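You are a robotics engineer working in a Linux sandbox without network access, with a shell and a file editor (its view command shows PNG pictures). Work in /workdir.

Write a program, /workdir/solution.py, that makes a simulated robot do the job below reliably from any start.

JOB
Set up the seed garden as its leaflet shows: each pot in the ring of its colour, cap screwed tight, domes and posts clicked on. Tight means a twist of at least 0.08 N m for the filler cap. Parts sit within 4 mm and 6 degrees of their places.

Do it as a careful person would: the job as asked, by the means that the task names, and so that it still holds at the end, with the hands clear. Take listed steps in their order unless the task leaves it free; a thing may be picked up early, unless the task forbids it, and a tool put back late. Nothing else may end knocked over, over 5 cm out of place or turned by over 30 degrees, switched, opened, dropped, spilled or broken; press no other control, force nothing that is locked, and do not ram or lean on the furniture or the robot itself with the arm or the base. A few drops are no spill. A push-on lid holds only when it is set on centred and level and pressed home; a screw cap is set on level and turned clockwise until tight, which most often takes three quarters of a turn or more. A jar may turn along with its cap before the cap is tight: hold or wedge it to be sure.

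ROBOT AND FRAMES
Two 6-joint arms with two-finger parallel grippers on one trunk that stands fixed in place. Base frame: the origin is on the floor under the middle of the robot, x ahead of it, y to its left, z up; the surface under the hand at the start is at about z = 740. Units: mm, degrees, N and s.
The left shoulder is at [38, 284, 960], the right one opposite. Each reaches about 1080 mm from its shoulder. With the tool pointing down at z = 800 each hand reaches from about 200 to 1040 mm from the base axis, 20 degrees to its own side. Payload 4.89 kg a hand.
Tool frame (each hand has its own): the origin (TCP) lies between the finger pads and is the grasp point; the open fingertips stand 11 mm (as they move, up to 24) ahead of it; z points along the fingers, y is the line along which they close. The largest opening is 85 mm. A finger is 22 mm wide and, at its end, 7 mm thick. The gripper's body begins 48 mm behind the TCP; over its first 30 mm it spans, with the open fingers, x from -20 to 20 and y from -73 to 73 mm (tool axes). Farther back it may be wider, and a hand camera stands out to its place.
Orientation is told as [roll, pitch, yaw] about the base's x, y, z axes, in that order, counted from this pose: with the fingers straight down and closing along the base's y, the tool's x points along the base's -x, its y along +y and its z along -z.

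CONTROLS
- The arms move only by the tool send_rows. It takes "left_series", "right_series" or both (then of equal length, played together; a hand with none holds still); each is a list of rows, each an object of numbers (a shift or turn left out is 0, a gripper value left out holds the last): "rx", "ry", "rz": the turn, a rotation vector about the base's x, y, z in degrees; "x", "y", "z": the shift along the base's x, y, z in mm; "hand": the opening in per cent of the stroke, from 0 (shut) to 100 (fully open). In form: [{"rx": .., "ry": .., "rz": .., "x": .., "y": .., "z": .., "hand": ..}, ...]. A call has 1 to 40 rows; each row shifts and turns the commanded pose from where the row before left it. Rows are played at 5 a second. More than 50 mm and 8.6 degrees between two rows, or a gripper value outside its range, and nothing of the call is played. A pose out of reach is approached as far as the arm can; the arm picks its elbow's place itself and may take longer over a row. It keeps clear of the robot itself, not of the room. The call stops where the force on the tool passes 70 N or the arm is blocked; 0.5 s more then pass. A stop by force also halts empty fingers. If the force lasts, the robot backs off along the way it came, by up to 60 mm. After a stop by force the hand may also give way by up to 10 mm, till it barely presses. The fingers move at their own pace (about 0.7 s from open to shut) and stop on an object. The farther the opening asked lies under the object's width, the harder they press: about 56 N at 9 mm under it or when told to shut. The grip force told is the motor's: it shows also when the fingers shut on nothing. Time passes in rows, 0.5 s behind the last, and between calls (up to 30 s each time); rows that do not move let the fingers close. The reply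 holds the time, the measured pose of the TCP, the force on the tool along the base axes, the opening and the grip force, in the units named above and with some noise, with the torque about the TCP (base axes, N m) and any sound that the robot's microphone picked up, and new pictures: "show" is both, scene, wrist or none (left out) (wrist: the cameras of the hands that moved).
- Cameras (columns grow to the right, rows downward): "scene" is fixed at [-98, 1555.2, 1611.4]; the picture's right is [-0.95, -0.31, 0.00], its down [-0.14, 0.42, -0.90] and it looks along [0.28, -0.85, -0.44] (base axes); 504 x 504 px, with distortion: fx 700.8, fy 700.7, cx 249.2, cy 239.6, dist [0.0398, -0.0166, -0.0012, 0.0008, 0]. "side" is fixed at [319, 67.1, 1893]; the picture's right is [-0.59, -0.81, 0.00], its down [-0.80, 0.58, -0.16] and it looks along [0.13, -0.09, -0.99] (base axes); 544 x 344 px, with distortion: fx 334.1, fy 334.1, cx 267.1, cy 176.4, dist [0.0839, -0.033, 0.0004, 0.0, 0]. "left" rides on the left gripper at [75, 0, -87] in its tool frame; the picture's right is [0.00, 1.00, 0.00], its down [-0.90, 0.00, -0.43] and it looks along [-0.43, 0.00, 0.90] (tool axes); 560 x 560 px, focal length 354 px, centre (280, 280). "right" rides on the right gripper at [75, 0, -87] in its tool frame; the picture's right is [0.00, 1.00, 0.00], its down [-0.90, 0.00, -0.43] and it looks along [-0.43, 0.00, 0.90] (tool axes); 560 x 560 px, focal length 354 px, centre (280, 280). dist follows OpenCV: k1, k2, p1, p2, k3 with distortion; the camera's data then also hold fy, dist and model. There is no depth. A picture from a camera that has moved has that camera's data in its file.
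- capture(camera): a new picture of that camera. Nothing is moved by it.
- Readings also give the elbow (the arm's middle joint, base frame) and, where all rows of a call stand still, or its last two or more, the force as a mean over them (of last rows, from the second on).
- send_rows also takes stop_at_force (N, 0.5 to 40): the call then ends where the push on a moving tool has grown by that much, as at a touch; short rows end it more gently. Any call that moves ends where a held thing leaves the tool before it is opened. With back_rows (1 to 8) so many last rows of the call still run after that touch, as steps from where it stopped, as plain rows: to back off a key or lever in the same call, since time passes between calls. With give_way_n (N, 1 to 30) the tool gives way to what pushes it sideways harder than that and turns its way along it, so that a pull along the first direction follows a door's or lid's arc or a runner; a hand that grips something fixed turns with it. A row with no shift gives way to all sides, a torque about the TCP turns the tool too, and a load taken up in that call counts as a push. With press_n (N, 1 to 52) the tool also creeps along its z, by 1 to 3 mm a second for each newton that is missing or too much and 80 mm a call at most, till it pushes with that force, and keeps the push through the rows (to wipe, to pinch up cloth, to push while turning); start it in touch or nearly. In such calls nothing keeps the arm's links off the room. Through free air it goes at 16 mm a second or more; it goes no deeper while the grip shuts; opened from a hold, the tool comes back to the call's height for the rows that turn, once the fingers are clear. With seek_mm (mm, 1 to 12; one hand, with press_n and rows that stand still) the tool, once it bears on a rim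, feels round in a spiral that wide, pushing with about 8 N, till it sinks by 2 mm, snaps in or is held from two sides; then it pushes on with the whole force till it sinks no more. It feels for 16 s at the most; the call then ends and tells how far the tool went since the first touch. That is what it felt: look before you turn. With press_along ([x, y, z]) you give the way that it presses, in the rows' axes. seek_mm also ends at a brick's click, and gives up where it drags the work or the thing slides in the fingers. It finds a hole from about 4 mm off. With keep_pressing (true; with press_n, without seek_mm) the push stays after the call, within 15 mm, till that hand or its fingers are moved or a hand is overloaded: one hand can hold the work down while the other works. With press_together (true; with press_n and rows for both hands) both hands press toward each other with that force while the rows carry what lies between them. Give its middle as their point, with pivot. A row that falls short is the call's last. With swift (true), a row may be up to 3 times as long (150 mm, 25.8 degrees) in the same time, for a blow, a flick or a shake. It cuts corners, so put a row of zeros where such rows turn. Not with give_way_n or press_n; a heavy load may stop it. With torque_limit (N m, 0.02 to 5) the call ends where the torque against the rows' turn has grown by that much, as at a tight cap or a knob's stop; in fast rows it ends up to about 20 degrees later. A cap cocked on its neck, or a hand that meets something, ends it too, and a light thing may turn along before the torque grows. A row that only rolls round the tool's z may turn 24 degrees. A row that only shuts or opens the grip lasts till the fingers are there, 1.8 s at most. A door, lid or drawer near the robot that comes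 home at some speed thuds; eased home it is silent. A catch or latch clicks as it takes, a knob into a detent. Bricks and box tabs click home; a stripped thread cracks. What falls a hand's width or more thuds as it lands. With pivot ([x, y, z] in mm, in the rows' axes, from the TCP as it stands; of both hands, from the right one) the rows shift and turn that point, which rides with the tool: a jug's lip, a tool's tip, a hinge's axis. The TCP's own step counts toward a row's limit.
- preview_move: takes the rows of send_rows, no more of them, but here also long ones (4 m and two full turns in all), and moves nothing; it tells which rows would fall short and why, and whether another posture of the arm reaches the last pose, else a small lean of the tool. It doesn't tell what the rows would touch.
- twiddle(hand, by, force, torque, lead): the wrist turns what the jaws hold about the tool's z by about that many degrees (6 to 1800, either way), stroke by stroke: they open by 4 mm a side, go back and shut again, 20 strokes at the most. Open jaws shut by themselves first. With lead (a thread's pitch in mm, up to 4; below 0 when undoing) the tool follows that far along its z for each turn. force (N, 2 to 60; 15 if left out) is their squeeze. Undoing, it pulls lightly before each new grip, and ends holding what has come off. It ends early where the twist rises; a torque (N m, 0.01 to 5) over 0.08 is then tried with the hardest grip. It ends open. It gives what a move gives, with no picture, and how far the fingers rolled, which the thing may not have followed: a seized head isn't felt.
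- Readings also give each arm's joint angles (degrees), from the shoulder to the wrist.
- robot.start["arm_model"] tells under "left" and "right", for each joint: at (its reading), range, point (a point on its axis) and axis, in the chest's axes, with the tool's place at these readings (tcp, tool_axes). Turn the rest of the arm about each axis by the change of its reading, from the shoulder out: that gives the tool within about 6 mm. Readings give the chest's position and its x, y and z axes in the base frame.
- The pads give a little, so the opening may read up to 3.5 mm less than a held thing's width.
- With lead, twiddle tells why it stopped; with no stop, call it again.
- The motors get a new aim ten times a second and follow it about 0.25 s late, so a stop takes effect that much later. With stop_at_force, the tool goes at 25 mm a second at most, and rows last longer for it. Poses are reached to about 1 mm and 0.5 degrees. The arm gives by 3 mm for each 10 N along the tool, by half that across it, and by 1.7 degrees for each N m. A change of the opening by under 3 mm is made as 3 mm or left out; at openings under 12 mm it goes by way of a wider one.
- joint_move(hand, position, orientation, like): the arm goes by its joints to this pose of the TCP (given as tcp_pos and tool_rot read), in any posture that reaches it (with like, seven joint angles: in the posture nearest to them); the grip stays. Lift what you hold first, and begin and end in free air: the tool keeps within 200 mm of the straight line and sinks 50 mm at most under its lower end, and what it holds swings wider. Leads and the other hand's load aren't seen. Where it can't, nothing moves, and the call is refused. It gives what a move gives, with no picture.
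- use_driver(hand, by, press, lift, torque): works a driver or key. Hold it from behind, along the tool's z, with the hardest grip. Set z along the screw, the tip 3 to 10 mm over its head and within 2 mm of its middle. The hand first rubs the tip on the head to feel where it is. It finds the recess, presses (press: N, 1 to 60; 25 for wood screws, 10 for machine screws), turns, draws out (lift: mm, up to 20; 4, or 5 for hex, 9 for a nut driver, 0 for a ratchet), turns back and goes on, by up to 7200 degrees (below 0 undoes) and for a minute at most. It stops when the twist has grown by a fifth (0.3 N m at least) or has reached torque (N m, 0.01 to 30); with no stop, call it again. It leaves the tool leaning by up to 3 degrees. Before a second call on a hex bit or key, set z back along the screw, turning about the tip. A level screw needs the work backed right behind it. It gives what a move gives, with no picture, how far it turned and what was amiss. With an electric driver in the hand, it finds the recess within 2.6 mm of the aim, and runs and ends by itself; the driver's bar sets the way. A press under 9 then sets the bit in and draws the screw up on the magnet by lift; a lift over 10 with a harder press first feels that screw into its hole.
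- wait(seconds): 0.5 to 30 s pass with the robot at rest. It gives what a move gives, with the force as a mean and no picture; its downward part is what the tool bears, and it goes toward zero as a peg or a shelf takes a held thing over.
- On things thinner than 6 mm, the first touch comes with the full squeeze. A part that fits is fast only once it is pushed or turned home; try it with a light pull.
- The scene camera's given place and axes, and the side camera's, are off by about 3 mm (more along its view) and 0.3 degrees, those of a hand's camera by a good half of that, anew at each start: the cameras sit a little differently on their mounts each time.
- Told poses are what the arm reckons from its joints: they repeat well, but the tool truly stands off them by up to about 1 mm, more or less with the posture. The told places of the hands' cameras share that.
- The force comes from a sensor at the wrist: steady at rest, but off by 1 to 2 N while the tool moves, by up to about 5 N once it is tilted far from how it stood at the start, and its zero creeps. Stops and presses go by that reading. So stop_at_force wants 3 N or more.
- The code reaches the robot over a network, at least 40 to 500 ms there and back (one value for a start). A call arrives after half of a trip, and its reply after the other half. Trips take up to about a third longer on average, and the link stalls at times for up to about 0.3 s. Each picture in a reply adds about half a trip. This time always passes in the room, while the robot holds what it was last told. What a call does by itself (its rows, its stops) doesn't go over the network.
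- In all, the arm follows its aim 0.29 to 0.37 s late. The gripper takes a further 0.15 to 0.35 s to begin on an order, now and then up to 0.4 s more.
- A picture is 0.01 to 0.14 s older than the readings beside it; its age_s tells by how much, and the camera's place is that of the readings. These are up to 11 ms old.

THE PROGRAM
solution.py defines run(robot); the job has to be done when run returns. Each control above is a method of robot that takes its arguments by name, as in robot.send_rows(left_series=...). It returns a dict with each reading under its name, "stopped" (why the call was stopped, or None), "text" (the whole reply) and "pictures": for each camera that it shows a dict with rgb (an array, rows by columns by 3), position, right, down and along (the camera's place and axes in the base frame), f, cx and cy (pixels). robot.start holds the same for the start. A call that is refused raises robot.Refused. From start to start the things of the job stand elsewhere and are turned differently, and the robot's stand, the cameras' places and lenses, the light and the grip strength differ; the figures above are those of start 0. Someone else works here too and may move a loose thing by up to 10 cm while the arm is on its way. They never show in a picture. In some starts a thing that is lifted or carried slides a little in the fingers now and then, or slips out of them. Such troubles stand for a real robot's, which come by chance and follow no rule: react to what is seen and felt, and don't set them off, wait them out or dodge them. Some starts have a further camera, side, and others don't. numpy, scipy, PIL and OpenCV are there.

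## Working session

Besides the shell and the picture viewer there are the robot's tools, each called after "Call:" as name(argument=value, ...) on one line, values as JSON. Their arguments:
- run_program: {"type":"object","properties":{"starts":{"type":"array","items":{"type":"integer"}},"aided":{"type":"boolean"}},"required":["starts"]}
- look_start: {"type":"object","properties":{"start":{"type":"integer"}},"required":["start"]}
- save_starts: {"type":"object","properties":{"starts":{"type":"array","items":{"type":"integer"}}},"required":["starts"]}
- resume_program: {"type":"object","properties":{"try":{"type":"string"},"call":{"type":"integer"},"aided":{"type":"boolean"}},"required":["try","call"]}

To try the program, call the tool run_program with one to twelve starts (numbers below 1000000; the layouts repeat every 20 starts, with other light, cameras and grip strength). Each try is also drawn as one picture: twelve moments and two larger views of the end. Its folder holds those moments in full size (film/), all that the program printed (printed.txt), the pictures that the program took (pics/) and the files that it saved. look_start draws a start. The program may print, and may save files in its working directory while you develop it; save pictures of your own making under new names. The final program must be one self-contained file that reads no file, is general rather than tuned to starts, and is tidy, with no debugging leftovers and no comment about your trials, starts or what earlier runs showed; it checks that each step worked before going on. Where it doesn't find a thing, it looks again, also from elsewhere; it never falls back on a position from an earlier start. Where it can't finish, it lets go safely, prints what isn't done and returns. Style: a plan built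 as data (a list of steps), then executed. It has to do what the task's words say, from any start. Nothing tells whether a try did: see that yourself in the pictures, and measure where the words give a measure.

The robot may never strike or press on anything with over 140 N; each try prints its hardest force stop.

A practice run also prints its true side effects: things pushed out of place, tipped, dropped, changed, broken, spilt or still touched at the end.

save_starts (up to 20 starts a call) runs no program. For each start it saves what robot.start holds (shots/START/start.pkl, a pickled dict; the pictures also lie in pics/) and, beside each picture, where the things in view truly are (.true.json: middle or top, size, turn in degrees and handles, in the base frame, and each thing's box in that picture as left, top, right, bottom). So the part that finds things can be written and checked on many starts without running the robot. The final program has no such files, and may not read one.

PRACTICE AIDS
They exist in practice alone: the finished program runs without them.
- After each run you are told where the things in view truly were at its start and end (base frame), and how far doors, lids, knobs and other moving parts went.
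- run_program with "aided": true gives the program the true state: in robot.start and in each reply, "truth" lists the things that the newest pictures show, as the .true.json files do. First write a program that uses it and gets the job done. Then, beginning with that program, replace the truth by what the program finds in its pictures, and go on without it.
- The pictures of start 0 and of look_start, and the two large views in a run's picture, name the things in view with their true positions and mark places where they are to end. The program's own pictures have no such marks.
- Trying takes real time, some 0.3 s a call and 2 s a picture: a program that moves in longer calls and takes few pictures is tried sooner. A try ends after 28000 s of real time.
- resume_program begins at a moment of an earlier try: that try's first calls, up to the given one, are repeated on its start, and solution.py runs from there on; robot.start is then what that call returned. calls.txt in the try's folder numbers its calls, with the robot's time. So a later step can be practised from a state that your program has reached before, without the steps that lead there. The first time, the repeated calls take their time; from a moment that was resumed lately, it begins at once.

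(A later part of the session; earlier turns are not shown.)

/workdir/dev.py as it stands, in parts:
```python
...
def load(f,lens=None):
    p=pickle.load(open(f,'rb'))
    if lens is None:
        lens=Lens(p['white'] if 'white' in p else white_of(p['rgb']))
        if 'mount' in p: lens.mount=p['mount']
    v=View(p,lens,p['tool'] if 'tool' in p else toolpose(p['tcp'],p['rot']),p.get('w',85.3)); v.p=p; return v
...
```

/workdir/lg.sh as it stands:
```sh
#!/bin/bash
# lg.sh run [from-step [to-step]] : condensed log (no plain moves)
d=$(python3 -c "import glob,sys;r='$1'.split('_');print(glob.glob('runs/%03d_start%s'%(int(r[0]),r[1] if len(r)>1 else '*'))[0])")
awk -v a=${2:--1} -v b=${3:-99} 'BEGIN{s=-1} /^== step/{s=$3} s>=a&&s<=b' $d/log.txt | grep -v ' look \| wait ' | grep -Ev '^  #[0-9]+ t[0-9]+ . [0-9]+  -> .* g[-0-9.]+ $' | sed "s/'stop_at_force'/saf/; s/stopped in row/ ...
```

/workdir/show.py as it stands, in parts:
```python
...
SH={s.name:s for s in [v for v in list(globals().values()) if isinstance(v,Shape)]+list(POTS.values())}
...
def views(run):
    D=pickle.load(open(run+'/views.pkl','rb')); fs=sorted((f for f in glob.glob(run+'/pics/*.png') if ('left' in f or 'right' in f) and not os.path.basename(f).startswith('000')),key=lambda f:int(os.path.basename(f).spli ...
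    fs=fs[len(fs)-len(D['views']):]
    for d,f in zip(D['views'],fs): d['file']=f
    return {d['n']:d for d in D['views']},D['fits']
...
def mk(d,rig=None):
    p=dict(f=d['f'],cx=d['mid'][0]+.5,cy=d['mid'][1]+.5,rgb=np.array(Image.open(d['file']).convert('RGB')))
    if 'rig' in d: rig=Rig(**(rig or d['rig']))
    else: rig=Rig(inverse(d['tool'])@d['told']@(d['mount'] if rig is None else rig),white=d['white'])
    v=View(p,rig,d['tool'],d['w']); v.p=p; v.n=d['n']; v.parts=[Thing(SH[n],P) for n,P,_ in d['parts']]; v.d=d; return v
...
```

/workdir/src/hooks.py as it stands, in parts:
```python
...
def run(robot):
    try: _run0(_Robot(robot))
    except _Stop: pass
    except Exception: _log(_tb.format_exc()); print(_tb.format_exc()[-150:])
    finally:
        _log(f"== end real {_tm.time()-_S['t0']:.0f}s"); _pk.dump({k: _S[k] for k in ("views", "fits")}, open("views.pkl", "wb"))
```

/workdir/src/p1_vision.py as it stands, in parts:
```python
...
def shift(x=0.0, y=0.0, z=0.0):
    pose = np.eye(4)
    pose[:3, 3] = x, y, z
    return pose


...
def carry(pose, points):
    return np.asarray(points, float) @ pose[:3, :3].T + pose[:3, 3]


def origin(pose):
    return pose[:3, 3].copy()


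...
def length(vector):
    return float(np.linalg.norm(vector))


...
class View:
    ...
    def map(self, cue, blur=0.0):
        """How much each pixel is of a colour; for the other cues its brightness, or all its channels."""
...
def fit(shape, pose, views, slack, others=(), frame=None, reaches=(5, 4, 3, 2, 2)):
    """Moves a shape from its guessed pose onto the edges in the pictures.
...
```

```bash
cd /workdir && grep -m2 "out of reach" runs/025_start17/log.txt | cut -c100-420; grep -h "out of reach" runs/02[1-5]*/log.txt | sed 's/.*out of reach/OOR/' | cut -c1-200 | sed 's/[0-9.]\+/N/g' | sort | uniq -c; W=230 ./lg.sh 25_14 | sed -n '/step 17 /,$p' | cut -c1-200 | sed "s/'press_along': \[0, 0, -1\]//; s/ T\[[^]]*\]//" | head -32
```

```text
060 0.030 0.010] w60.8 g0.0 right hand out of reach, approached as far as the arm can: row 4 (row 4: the arm would meet the robot's body; short by 5.0 mm and 0.0 degrees)
70 0.070 0.010] w60.8 g0.1 right hand out of reach, approached as far as the arm can: row 4 (row 4: the arm would meet the robot's body; short by 5.0 mm and 0.0 degrees)
     12 OOR, approached as far as the arm can: row N (row N: joint N at its end (N is at the shoulder); short by N mm and N degrees)
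      6 OOR, approached as far as the arm can: row N (row N: the arm would meet the robot's body; short by N mm and N degrees)
== step 17 lamp bar -> post 1  (call 528, real 1507s)
  #529 t1047 l 25 [60.0] -> [383.9 59.1 915.9] [0.0 0.3 -89.4] F[0.1 0.2 -0.2] w60.0 g0.1 
     follow lamp bar [530] 0.98 [382.6 27.2 750.5] h90.5 l0.0 d[-1.0 1.3 0.0]  TRUE[0 -0 -0] tilt0
  #532 t1054 l 23 {saf: 6} -> [382.0 61.0 806.0] [0.0 0.3 -89.3] F[-0.3 0.4 0.5] w60.0 g0.1 
     follow lamp bar [530, 533] 0.63 [382.6 27.2 750.5] h90.5 l0.0 d[0.0 0.0 0.0]  TRUE[58 -37 -0] tilt0
     search lamp bar #533 z750 1.7s 0.82 [441 -10 750]; 0.50 [445 136 750]
  MISHAP the lamp bar has been moved
== step 17 lamp bar -> post 1  (call 533, real 1523s)
  #534 t1064 l 32 [60.0] -> [439.9 -44.5 977.9] [-0.2 -0.1 88.6] F[-0.0 0.5 -0.1] w60.0 g0.0 
     follow lamp bar [535] 0.97 [441.8 -10.1 750.5] h88.4 l0.0 d[0.8 0.3 0.0]  TRUE[-1 0 -0] tilt0
  #537 t1076 l 33 {saf: 6} -> [441.0 -9.3 818.2] [-0.1 0.0 0.1] F[0.1 0.8 0.0] w60.0 g0.0 
  #538 t1078 l 3 [0.0] -> [441.0 -9.4 798.1] [-0.1 0.1 0.1] F[0.1 0.2 0.0] w0.0 g41.9 
  #539 t1079 l 3 [0.0] -> [441.0 -9.4 798.1] [-0.1 0.1 0.1] F[0.0 0.2 0.1] w0.0 g41.5 
  #540 t1081 l 3 [0.0] -> [441.9 -10.1 798.2] [-0.1 0.1 0.1] F[-0.1 0.1 0.1] w0.0 g41.5 
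  #541 t1083 l 9 {saf: 5} -> [441.7 -10.1 787.7] [0.3 -0.3 0.1] F[0.2 -0.1 0.5] w0.0 g42.1 row 8: TOUCH
  #542 t1085 l 7 {'press_n': 12, } -> [441.8 -10.1 787.5] [0.3 -0.2 0.1] F[-2.0 2.2 11.4] w0.0 g47.9 
  #543 t1090 l 18 {'press_n': 12, } -> [388.4 23.4 773.8] [-0.1 -0.7 0.0] F[9.9 -5.8 13.2] w0.0 g47.8 
  MISHAP the lamp bar was hemmed in
== step 17 lamp bar -> post 1  (call 545, real 1569s)
     search lamp bar #548 z750 2.5s 0.98 [439 -10 750]; 0.72 [438 -27 751]
  #549 t1103 l 14 [60.0] -> [438.5 -43.6 978.2] [0.0 0.0 88.5] F[0.2 0.3 0.1] w59.6 g0.0 
     follow lamp bar [550] 0.97 [439.1 -9.5 750.5] h88.4 l0.0 d[-0.0 0.3 0.0]  TRUE[-0 -1 -0] tilt0
  #552 t1113 l 21 {saf: 6} -> [440.2 -9.2 819.1] [-0.1 -0.1 0.0] F[-0.2 0.1 -0.4] w59.6 g0.1 
  #553 t1116 l 3 [0.0] -> [439.9 -9.3 799.0] [-0.1 0.0 0.0] F[-0.0 0.1 0.1] w0.0 g44.9 
  #554 t1117 l 3 [0.0] -> [439.9 -9.3 799.0] [-0.1 0.0 0.0] F[-0.1 0.2 0.1] w0.0 g45.0 
  #555 t1119 l 3 [0.0] -> [439.9 -9.3 799.0] [-0.1 0.0 0.0] F[-0.2 0.2 0.2] w0.0 g45.1 
  #556 t1121 l 10 {saf: 5} -> [439.9 -9.1 787.7] [-0.1 0.0 0.0] F[0.1 -0.1 1.1] w0.0 g45.2 row 9: TOUCH
  #557 t1123 l 7 {'press_n': 12, } -> [439.8 -9.0 787.6] [-0.1 0.0 0.0] F[-2.1 2.3 11.5] w0.0 g48.2 
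  #558 t1128 l 17 {'press_n': 12, } -> [386.7 24.6 773.6] [-0.2 -0.3 0.0] F[7.6 -3.4 9.4] w0.0 g47.1 
  MISHAP the lamp bar was hemmed in
== step 17 lamp bar -> post 1  (call 560, real 1626s)
     search lamp bar #563 z750 2.5s 0.99 [437 -9 750]; 0.71 [436 -51 751]
```

```bash
cd /workdir && W=230 ./lg.sh 25_14 | sed -n '/step 8 /,/step 9 /p' | cut -c1-200 | sed "s/ T\[[^]]*\]//" | head -22;  W=230 ./lg.sh 25_12 | sed -n '/step 4 /,/step 5 /p' | cut -c1-200 | sed "s/ T\[[^]]*\]//" | head -32; W=230 ./lg.sh 25_12 | sed -n '/step 17 /,$p' | cut -c1-170 | grep -v "^  #" | head -22
```

```text
== step 8 sponge 2 -> yellow pot  (call 279, real 887s)
  #280 t571 r 7 [44.8] -> [591.7 -275.2 942.7] [0.0 0.2 0.0] F[0.0 -0.1 -0.2] w44.4 g0.2 
     follow sponge 2 [281] 0.89 [590.0 -275.7 750.5] h-0.0 l0.0 d[-1.3 -0.7 0.0]  TRUE[0 -0 -0] tilt0
  #283 t578 r 19 {saf: 6} -> [589.7 -275.5 857.0] [0.0 0.2 0.0] F[0.1 -0.1 0.0] w44.4 g0.2 
     follow sponge 2 [281, 284] 0.81 [589.9 -275.7 750.5] h-0.0 l0.0 d[-0.0 0.0 0.0]  TRUE[0 -0 -0] tilt0
  #285 t581 r 10 {saf: 6} -> [590.1 -275.6 822.9] [0.0 0.2 0.0] F[0.3 0.1 0.0] w44.4 g0.1 
  #286 t583 r 3 [20.3] -> [589.8 -275.5 823.2] [-0.2 0.0 0.0] F[0.0 0.1 0.5] w24.0 g0.1 row 3: the held thing left the tool; the commanded pose is now the measured one
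  #287 t585 r 3 [20.3] -> [589.8 -275.4 824.0] [-0.2 0.0 0.0] F[-0.2 0.2 0.8] w16.0 g24.7 
  #288 t587 r 3 [44.4] -> [589.9 -275.4 823.5] [-0.2 0.0 0.0] F[0.4 0.0 0.4] w44.4 g0.0 
  MISHAP the fingers did not close on the sponge 2
== step 8 sponge 2 -> yellow pot  (call 288, real 912s)
  #289 t589 r 7 [44.8] -> [589.9 -275.4 943.4] [0.2 0.0 0.0] F[0.0 -0.0 0.4] w44.4 g0.1 
     follow sponge 2 [290] 0.85 [589.7 -275.1 750.5] h-0.0 l0.0 d[-0.2 0.5 0.0]  TRUE[-1 0 -0] tilt0
  #292 t596 r 19 {saf: 6} -> [589.6 -274.7 857.3] [0.1 0.0 0.0] F[0.2 -0.3 0.4] w44.4 g0.0 
     follow sponge 2 [290, 293] 0.80 [589.5 -275.1 750.5] h-0.0 l0.0 d[-0.1 0.0 0.0]  TRUE[-1 0 -0] tilt0
  #294 t599 r 10 {saf: 6} -> [589.9 -275.0 823.5] [0.1 0.0 0.0] F[-0.2 0.4 0.1] w44.4 g0.0 
  #295 t601 r 3 [20.3] -> [589.9 -275.0 823.6] [0.2 0.0 0.0] F[-0.2 0.3 0.4] w21.2 g3.2 
     follow deck [298] 0.96 [534.6 29.2 818.7] h-91.4 l0.0 d[0.1 0.3 0.0]  TRUE[-1 -0 -0] tilt0
     follow yellow pot [298] 0.89 [513.5 -3.2 788.2] h-91.3 l0.0 d[-0.8 0.1 0.0]  TRUE[-0 -1 -1] tilt0
     load sponge 2 [298] 0.99 [556.6 -6.5 873.2] h-1.4 l1.0 d[-1.0 0.0 0.9] in hand [-0.6 -0.3 73.9] [0.3 -0.7 0.0] TRUE[-1 -1 -0] tilt1
  #300 t610 r 2 {saf: 6} -> [514.3 -3.1 944.0] [0.2 0.9 -1.4] F[0.2 0.2 0.1] w21.2 g2.8 
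     load sponge 2 [301] 0.94 [513.7 -3.2 870.0] h-1.4 l0.2 d[0.1 -0.0 0.0] in hand [-0.5 -0.4 73.9] [0.3 -0.7 0.0] TRUE[-1 0 0] tilt1
== step 4 yellow pot -> deck  (call 195, real 695s)
  #196 t403 r 6 [61.4] -> [775.1 -163.9 936.5] [-0.2 -0.1 0.0] F[0.3 -0.5 0.0] w61.6 g0.1 
     follow yellow pot [197] 0.70 [772.8 -167.4 750.2] h-0.0 l0.0 d[-2.5 -3.5 0.0]  TRUE[0 -1 0] tilt0
  #199 t411 r 19 {saf: 6} -> [773.1 -166.9 851.7] [-0.1 -0.1 -29.9] F[0.3 -0.5 1.0] w61.6 g0.2 
     follow yellow pot [197, 200] 0.74 [772.9 -167.3 750.2] h-0.0 l0.0 d[0.1 0.2 0.0]  TRUE[0 -1 0] tilt0
  #201 t415 r 10 {saf: 6} -> [773.5 -166.9 817.2] [-0.1 -0.1 -29.9] F[0.3 -0.9 0.8] w61.6 g0.1 
  #202 t417 r 3 [36.4] -> [773.5 -166.9 817.3] [-0.2 -0.1 -29.9] F[0.2 -0.8 0.9] w40.0 g24.5 
  #204 t418 r 16  -> [773.5 -166.7 920.1] [0.0 -0.3 -29.9] F[-0.2 -0.7 0.1] w36.0 g0.1 row 5: the held thing left the tool; the commanded pose is now the measured one
  MISHAP the yellow pot slipped out of the fingers
== step 4 yellow pot -> deck  (call 204, real 714s)
     search yellow pot #207 z750 0.5s 0.63 [773 -167 750]; 0.00 [696 -12 750]
  #208 t424 r 6 [61.4] -> [772.3 -166.5 936.1] [-0.1 0.0 -29.7] F[0.7 -0.6 0.2] w61.2 g0.0 
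     follow yellow pot [209] 0.78 [772.7 -166.4 750.2] h-0.0 l0.0 d[-0.0 0.2 0.0]  TRUE[0 -1 0] tilt0
  #211 t431 r 19 {saf: 6} -> [772.8 -166.3 851.5] [0.1 -0.4 -30.2] F[0.2 0.2 1.0] w61.2 g0.0 
     follow yellow pot [209, 212] 0.79 [772.6 -166.6 750.2] h-0.0 l0.0 d[-0.1 -0.1 0.0]  TRUE[0 -0 0] tilt0
  #213 t435 r 10 {saf: 6} -> [772.4 -166.3 816.9] [0.1 -0.4 -30.2] F[0.3 -0.9 0.6] w61.2 g0.2 
  #214 t437 r 3 [36.4] -> [772.5 -166.3 817.1] [0.2 -0.4 -30.2] F[0.2 -0.8 0.8] w39.2 g16.4 
     follow deck [217] 0.98 [722.3 69.8 818.4] h-90.8 l0.0 d[-0.1 0.5 0.0]  TRUE[-0 -1 0] tilt0
     load yellow pot [217] 0.84 [731.2 10.4 872.8] h-45.8 l0.2 d[-0.3 0.1 -0.8] in hand [-0.1 -0.2 66.6] [0.2 -0.3 0.0] TRUE[-0 -1 -0] tilt0
  #219 t446 r 5 {saf: 6} -> [702.3 36.8 917.4] [0.3 0.4 -45.8] F[0.0 0.1 0.3] w39.2 g15.9 
     load yellow pot [220] 0.77 [701.9 37.3 851.4] h-45.8 l0.2 d[0.2 -0.0 -0.1] in hand [0.1 -0.2 66.5] [0.3 -0.3 0.0] TRUE[0 -1 -0] tilt1
  #222 t454 r 28 {saf: 5} -> [702.6 37.3 853.8] [0.4 0.3 -45.7] F[0.1 -0.9 1.4] w38.8 g15.9 row 28: TOUCH
  #223 t456 r 3 [51.4] -> [702.6 37.4 853.8] [0.4 0.3 -45.7] F[0.4 -0.7 0.7] w51.2 g0.0 
     follow deck [228] 0.96 [722.2 69.6 818.4] h-90.7 l0.0 d[-0.1 -0.3 0.0]  TRUE[-0 -1 0] tilt0
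     sits yellow pot [228, 225] 0.76 [702.8 37.8 786.7] h-90.8 l0.0 d[0.9 0.7 -1.2]  TRUE[0 -1 1] tilt0
     sits yellow pot [228] 0.86 [702.1 38.0 787.9] h-90.8 l0.0 d[0.2 0.9 0.0]  TRUE[1 -1 -1] tilt0
== step 5 purple pot -> deck  (call 229, real 772s)
== step 17 lamp bar -> post 1  (call 534, real 1494s)
     follow lamp bar [536] 1.00 [575.4 73.2 750.2] h88.3 l0.0 d[-4.5 1.3 0.0]  TRUE[1 -0 -0] tilt0
     follow lamp bar [536, 539] 0.66 [575.4 73.2 750.2] h88.3 l0.0 d[-0.0 0.0 0.0]  TRUE[-21 94 -0] tilt0
     search lamp bar #539 z750 1.8s 0.75 [554 168 750]; 0.49 [553 149 750]
     search lamp bar #539 z740 1.7s 0.36 [553 174 740]; 0.28 [550 170 740]
     search lamp bar #542 z750 2.2s 0.76 [555 207 750]; 0.70 [553 148 750]
     search lamp bar #542 z740 2.3s 0.84 [554 165 741]; 0.72 [555 207 740]
  MISHAP the lamp bar has been moved
== step 17 lamp bar -> post 1  (call 542, real 1522s)
     follow lamp bar [544] 0.52 [552.8 165.9 740.2] h88.3 l0.0 d[-0.7 1.3 0.0]  TRUE[1 1 10] tilt0
     search lamp bar #544 z750 2.3s 1.00 [553 168 750]; 0.71 [555 232 750]
  MISHAP the lamp bar has been moved
== step 17 lamp bar -> post 1  (call 544, real 1533s)
     follow lamp bar [546] 0.99 [553.1 167.5 750.2] h88.2 l0.0 d[-0.1 -0.1 0.0]  TRUE[1 -0 -0] tilt0
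     follow lamp bar [546, 549] 0.98 [553.2 167.6 750.2] h88.2 l0.0 d[0.0 0.1 0.0]  TRUE[1 -1 -0] tilt0
     follow deck [554] 0.47 [723.1 69.6 818.4] h-90.8 l0.0 d[0.4 0.3 0.0]  TRUE[-0 -1 0] tilt0
     follow post 1 [554] 0.86 [699.7 -87.0 779.7] h-90.6 l0.0 d[0.0 0.2 0.0] 
     follow deck [557] 0.22 [722.9 69.6 818.4] h-90.7 l0.0 d[0.3 0.3 0.0]  TRUE[0 -1 0] tilt0
     follow post 2 [557] 0.87 [703.2 227.1 779.7] h-90.5 l0.0 d[0.1 0.2 0.0] 
     load lamp bar [557] 0.71 [766.9 304.2 1009.5] h89.7 l0.3 d[0.2 -0.7 -0.0] in hand [-34.3 -0.2 25.3] [0.2 -0.2 0.2] TRUE[0 -0 0] tilt0
     load lamp bar [559] 0.69 [701.3 69.7 958.7] h89.3 l0.2 d[0.0 0.0 0.1] in hand [-34.3 -0.2 25.4] [0.2 -0.1 0.2] TRUE[-0 -1 0] tilt0
     follow deck [567] 0.25 [722.6 69.2 818.4] h-90.6 l0.0 d[0.0 -0.1 0.0]  TRUE[0 -0 0] tilt0
```

```bash
cd /workdir && ls runs/025_start11/pics | tr '\n' ' ' | cut -c1-400; python3 show.py 25_11 /tmp/a.png 420 3 86 88 92 && echo ok
```

```text
000_left.json 000_left.png 000_right.json 000_right.png 000_scene.json 000_scene.png 000_side.json 000_side.png 005_left.json 005_left.png 009_left.json 009_left.png 013_left.json 013_left.png 018_right.json 018_right.png 025_left.json 025_left.png 028_left.json 028_left.png 032_left.json 032_left.png 036_left.json 036_left.png 040_left.json 040_left.png 043_left.json 043_left.png 047_left.json 04
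ok
```

View /tmp/a.png

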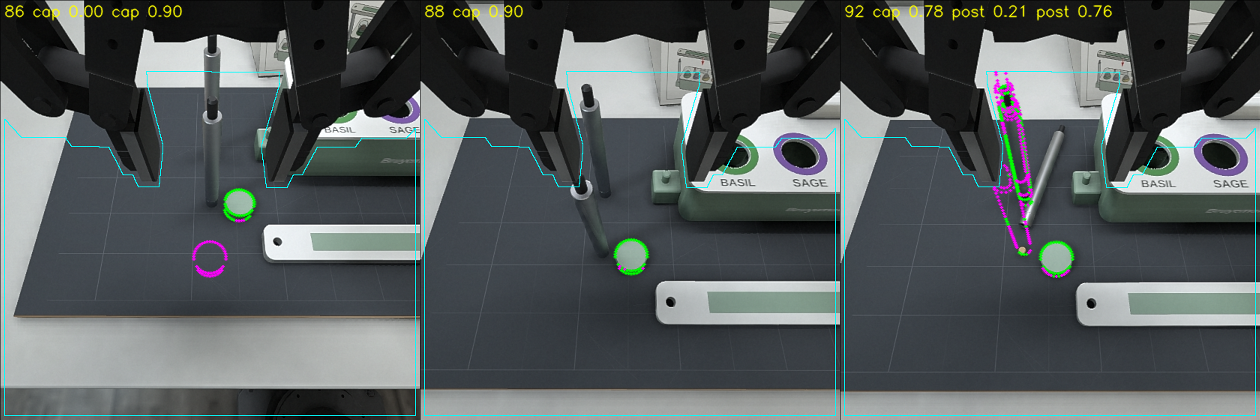

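```bash
cd /workdir && for k in give_way seek_mm; do echo $k; for f in runs/02[1-5]*/log.txt; do awk -v k=$k '/^== step/{s=$4} index($0,k){print s}' $f; done | sort | uniq -c | tr '\n' ' '; echo; done; cat show.py | head -40; cat > ends.py <<'E'
import pickle,glob,sys,numpy as np
for d in sorted(sum([glob.glob(f'runs/{int(r):03d}_start*') for r in sys.argv[1:]],[])):
    V=pickle.load(open(d+'/views.pkl','rb'))['views']
    T=[v['truth'] for v in V if v['truth']]
    if not T: continue
    print(d[5:],{t['name'].split()[-1] if 'pot' not in t['name'] else t['name'].split()[0]:t['tilt'] for t in T[-1] if t['tilt']>0})
E
python3 ends.py 21 23 25
```

```text
give_way
      5 deck      14 dome       2 float       1 post 
seek_mm
      2 dome 
"""show.py RUN out size ncols n[c|r|p]...   c=crop to fits, r=raw, p=all parts, z=zoom raw round fits"""
from dev import *
from PIL import Image
SH={s.name:s for s in [v for v in list(globals().values()) if isinstance(v,Shape)]+list(POTS.values())}
SH.update({**{k: v for k, v in list(globals().items()) if isinstance(v, Shape)}, **{f'{k}[{c}]': s for k, v in list(globals().items()) if isinstance(v, dict) and k!='SH' for c, s in v.items() if isinstance(s, Shape)}})
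def views(run):
    D=pickle.load(open(run+'/views.pkl','rb')); fs=sorted((f for f in glob.glob(run+'/pics/*.png') if ('left' in f or 'right' in f) and not os.path.basename(f).startswith('000')),key=lambda f:int(os.path.basename(f).split('_')[0]))
    fs=fs[len(fs)-len(D['views']):]
    for d,f in zip(D['views'],fs): d['file']=f
    return {d['n']:d for d in D['views']},D['fits']
N=shift(75.08,0,-87.1); N[:3,:3]=Rotation.from_matrix(np.array([[0,1,0],[-.9026,0,-.4305],[-.4305,0,.9026]]).T).as_matrix()
def mk(d,rig=None):
    p=dict(f=d['f'],cx=d['mid'][0]+.5,cy=d['mid'][1]+.5,rgb=np.array(Image.open(d['file']).convert('RGB')))
    if 'rig' in d: rig=Rig(**(rig or d['rig']))
    else: rig=Rig(inverse(d['tool'])@d['told']@(d['mount'] if rig is None else rig),white=d['white'])
    v=View(p,rig,d['tool'],d['w']); v.p=p; v.n=d['n']; v.parts=[Thing(SH[n],P) for n,P,_ in d['parts']]; v.d=d; return v
def runof(r): return r if '/' in r else glob.glob(f'runs/{int(r.split("_")[0]):03d}_start{r.split("_")[1] if "_" in r else "*"}')[0]
if __name__=='__main__':
    run,out,size,nc=runof(sys.argv[1]),sys.argv[2],int(sys.argv[3]),int(sys.argv[4]); V,F=views(run); ims=[]
    for a in sys.argv[5:]:
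        n=int(a.rstrip('crpz')); fs=[f for f in F if n in f[0]]; v=mk(V[n],fs[-1][4] if fs else None)
        th=[Thing(SH[f[1]],f[2],f[3]) for f in fs]
        oth=[p for p in v.parts if all(p.shape.solids is not t.shape.solids or length(origin(p.pose)-origin(t.pose))>25 for t in th)]
        if 'p' in a: oth=v.parts; th=[t for t in oth if t.shape.edges]
        ims.append(overlay(v,[] if 'r' in a else th,oth,size,'c' in a or 'z' in a,label=f'{n} '+' '.join(f'{t.shape.name[:6]} {t.score:.2f}' for t in th[:3]),dots='z' not in a))
    sheet(ims,out,nc)
021_start12 {'float': 2, 'deck': 1}
021_start3 {}
021_start4 {}
021_start6 {}
023_start12 {}
023_start7 {}
023_start8 {}
023_start9 {}
025_start10 {'float': 5, 'deck': 3, 'cap': 3}
025_start11 {}
025_start12 {}
025_start13 {}
025_start14 {}
025_start15 {'sponge': 11, 'orange': 10, 'dome': 10}
025_start16 {'deck': 3, 'cap': 3}
025_start17 {}
```

```bash
cd /workdir && cat dev.py | head -20; cat > t3.py <<'E'
from show import *
import sys
from multiprocessing import Pool
def one(run):
    V,F=views(run); out=[]
    for ns,sn,pose,score,rig in F:
        if len(ns)==2 and ns[0]>ns[1]:
            sh=SH[sn]; vs=[mk(V[n],rig) for n in ns]
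            oth=[p for p in vs[0].parts if p.shape.solids is not sh.solids or length(origin(p.pose)-origin(pose))>25]
            mid=shift(*carry(pose,[0,0,sh.height*0.8]))
            T=4 if sh.round else 1.5
            f=fit(sh,pose,vs,(3,3,3,T,T,0 if sh.round else 2),oth,frame=mid,reaches=(6,5,4,3,2,2))
            tl=np.degrees(np.arccos(np.clip(f.pose[2,2],-1,1)))
            out.append((sh.name,run[5:],ns[0],round(score,2),round(f.score,2),round(tl,1),round(f.pose[2,3]-pose[2,3],1)))
    return out
runs=sorted(sum([glob.glob(f'runs/{int(r):03d}_start*') for r in sys.argv[1:]],[]))
with Pool(4) as p: R=sum(p.map(one,runs),[])
for k in sorted({r[0] for r in R}):
    S=sorted([r for r in R if r[0]==k],key=lambda r:-r[5]); t=np.array([r[5] for r in S])
    print(k,len(S),'median',np.median(t),'top:',*[r[1:] for r in S[:5 if k in('dome','cap') else 3]])
E
time python3 t3.py 23 25
```

```text
import pickle,glob,sys,time,os
os.environ['OMP_NUM_THREADS']='1';os.environ['OPENBLAS_NUM_THREADS']='1'
exec(open('/workdir/src/p1_vision.py').read())
DOWN=np.diag([-1.,1,-1,1])
def toolpose(p,r):
    T=shift(*p); T[:3,:3]=Rotation.from_euler('xyz',r,degrees=True).as_matrix(); return T@DOWN
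def load(f,lens=None):
    p=pickle.load(open(f,'rb'))
    if lens is None:
        lens=Lens(p['white'] if 'white' in p else white_of(p['rgb']))
        if 'mount' in p: lens.mount=p['mount']
    v=View(p,lens,p['tool'] if 'tool' in p else toolpose(p['tcp'],p['rot']),p.get('w',85.3)); v.p=p; return v
def overlay(v,things,others=(),size=560,crop=None,pad=25,label='',dots=True):
    pts=[];cols=[]
    for t in things:
        P,T,O,cu=visible_outline(t.shape,t.pose,v,[o for o in others if o is not t])
        if len(P)==0: continue
        px,n=v.project_edges(P,T,O); off,q=v.find_edges(px,n,cu,2.5); pts.append(px); cols.append(q*np.exp(-(off/1.3)**4))
    pts=np.concatenate(pts) if pts else np.zeros((0,2)); cols=np.concatenate(cols) if cols else []
    m=np.array([279.5,279.5]);k=size/560
cap 16 median 3.8499999999999996 top: ('025_start16', 166, 0.44, 0.5, np.float64(7.6), np.float64(-3.3)) ('025_start10', 147, 0.7, 0.83, np.float64(6.6), np.float64(0.2)) ('025_start14', 151, 0.6, 0.72, np.float64(5.3), np.float64(0.3)) ('023_start7', 131, 0.65, 0.8, np.float64(5.1), np.float64(-0.3)) ('025_start15', 152, 0.7, 0.79, np.float64(5.1), np.float64(-0.2))
deck 12 median 0.2 top: ('025_start12', 79, 0.89, 0.92, np.float64(0.5), np.float64(0.0)) ('025_start17', 73, 0.96, 0.97, np.float64(0.4), np.float64(0.0)) ('023_start12', 63, 0.93, 0.94, np.float64(0.3), np.float64(-0.0))
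dome 32 median 3.3499999999999996 top: ('025_start15', 388, 0.68, 0.87, np.float64(9.9), np.float64(-1.7)) ('025_start15', 376, 0.78, 0.89, np.float64(9.5), np.float64(-0.8)) ('025_start14', 390, 0.78, 0.92, np.float64(7.7), np.float64(-0.3)) ('025_start14', 446, 0.9, 0.93, np.float64(7.1), np.float64(1.0)) ('023_start9', 427, 0.84, 0.93, np.float64(6.3), np.float64(-0.5))
float 12 median 0.25 top: ('023_start7', 41, 0.76, 0.73, np.float64(0.5), np.float64(-0.1)) ('025_start14', 53, 0.74, 0.73, np.float64(0.5), np.float64(-0.5)) ('023_start12', 43, 0.85, 0.84, np.float64(0.3), np.float64(0.1))
lamp bar 6 median 0.25 top: ('023_start9', 498, 0.84, 0.84, np.float64(0.3), np.float64(0.2)) ('025_start13', 523, 0.78, 0.78, np.float64(0.3), np.float64(0.2)) ('025_start15', 569, 0.91, 0.91, np.float64(0.3), np.float64(0.1))
post 14 median 0.2 top: ('023_start7', 460, 0.74, 0.73, np.float64(0.5), np.float64(-0.3)) ('023_start8', 475, 0.8, 0.79, np.float64(0.4), np.float64(-0.2)) ('023_start8', 452, 0.82, 0.82, np.float64(0.3), np.float64(-0.1))
pot 32 median 3.05 top: ('023_start9', 242, 0.65, 0.67, np.float64(8.5), np.float64(1.7)) ('023_start9', 180, 0.67, 0.69, np.float64(5.3), np.float64(-1.1)) ('025_start14', 211, 0.72, 0.79, np.float64(4.5), np.float64(0.1))
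sponge 32 median 1.7 top: ('023_start7', 244, 0.88, 0.86, np.float64(7.2), np.float64(1.1)) ('023_start8', 252, 0.83, 0.83, np.float64(4.4), np.float64(0.5)) ('025_start12', 342, 0.85, 0.85, np.float64(3.3), np.float64(0.4))
real	0m17.976s
user	0m33.416s
sys	0m0.701s
```

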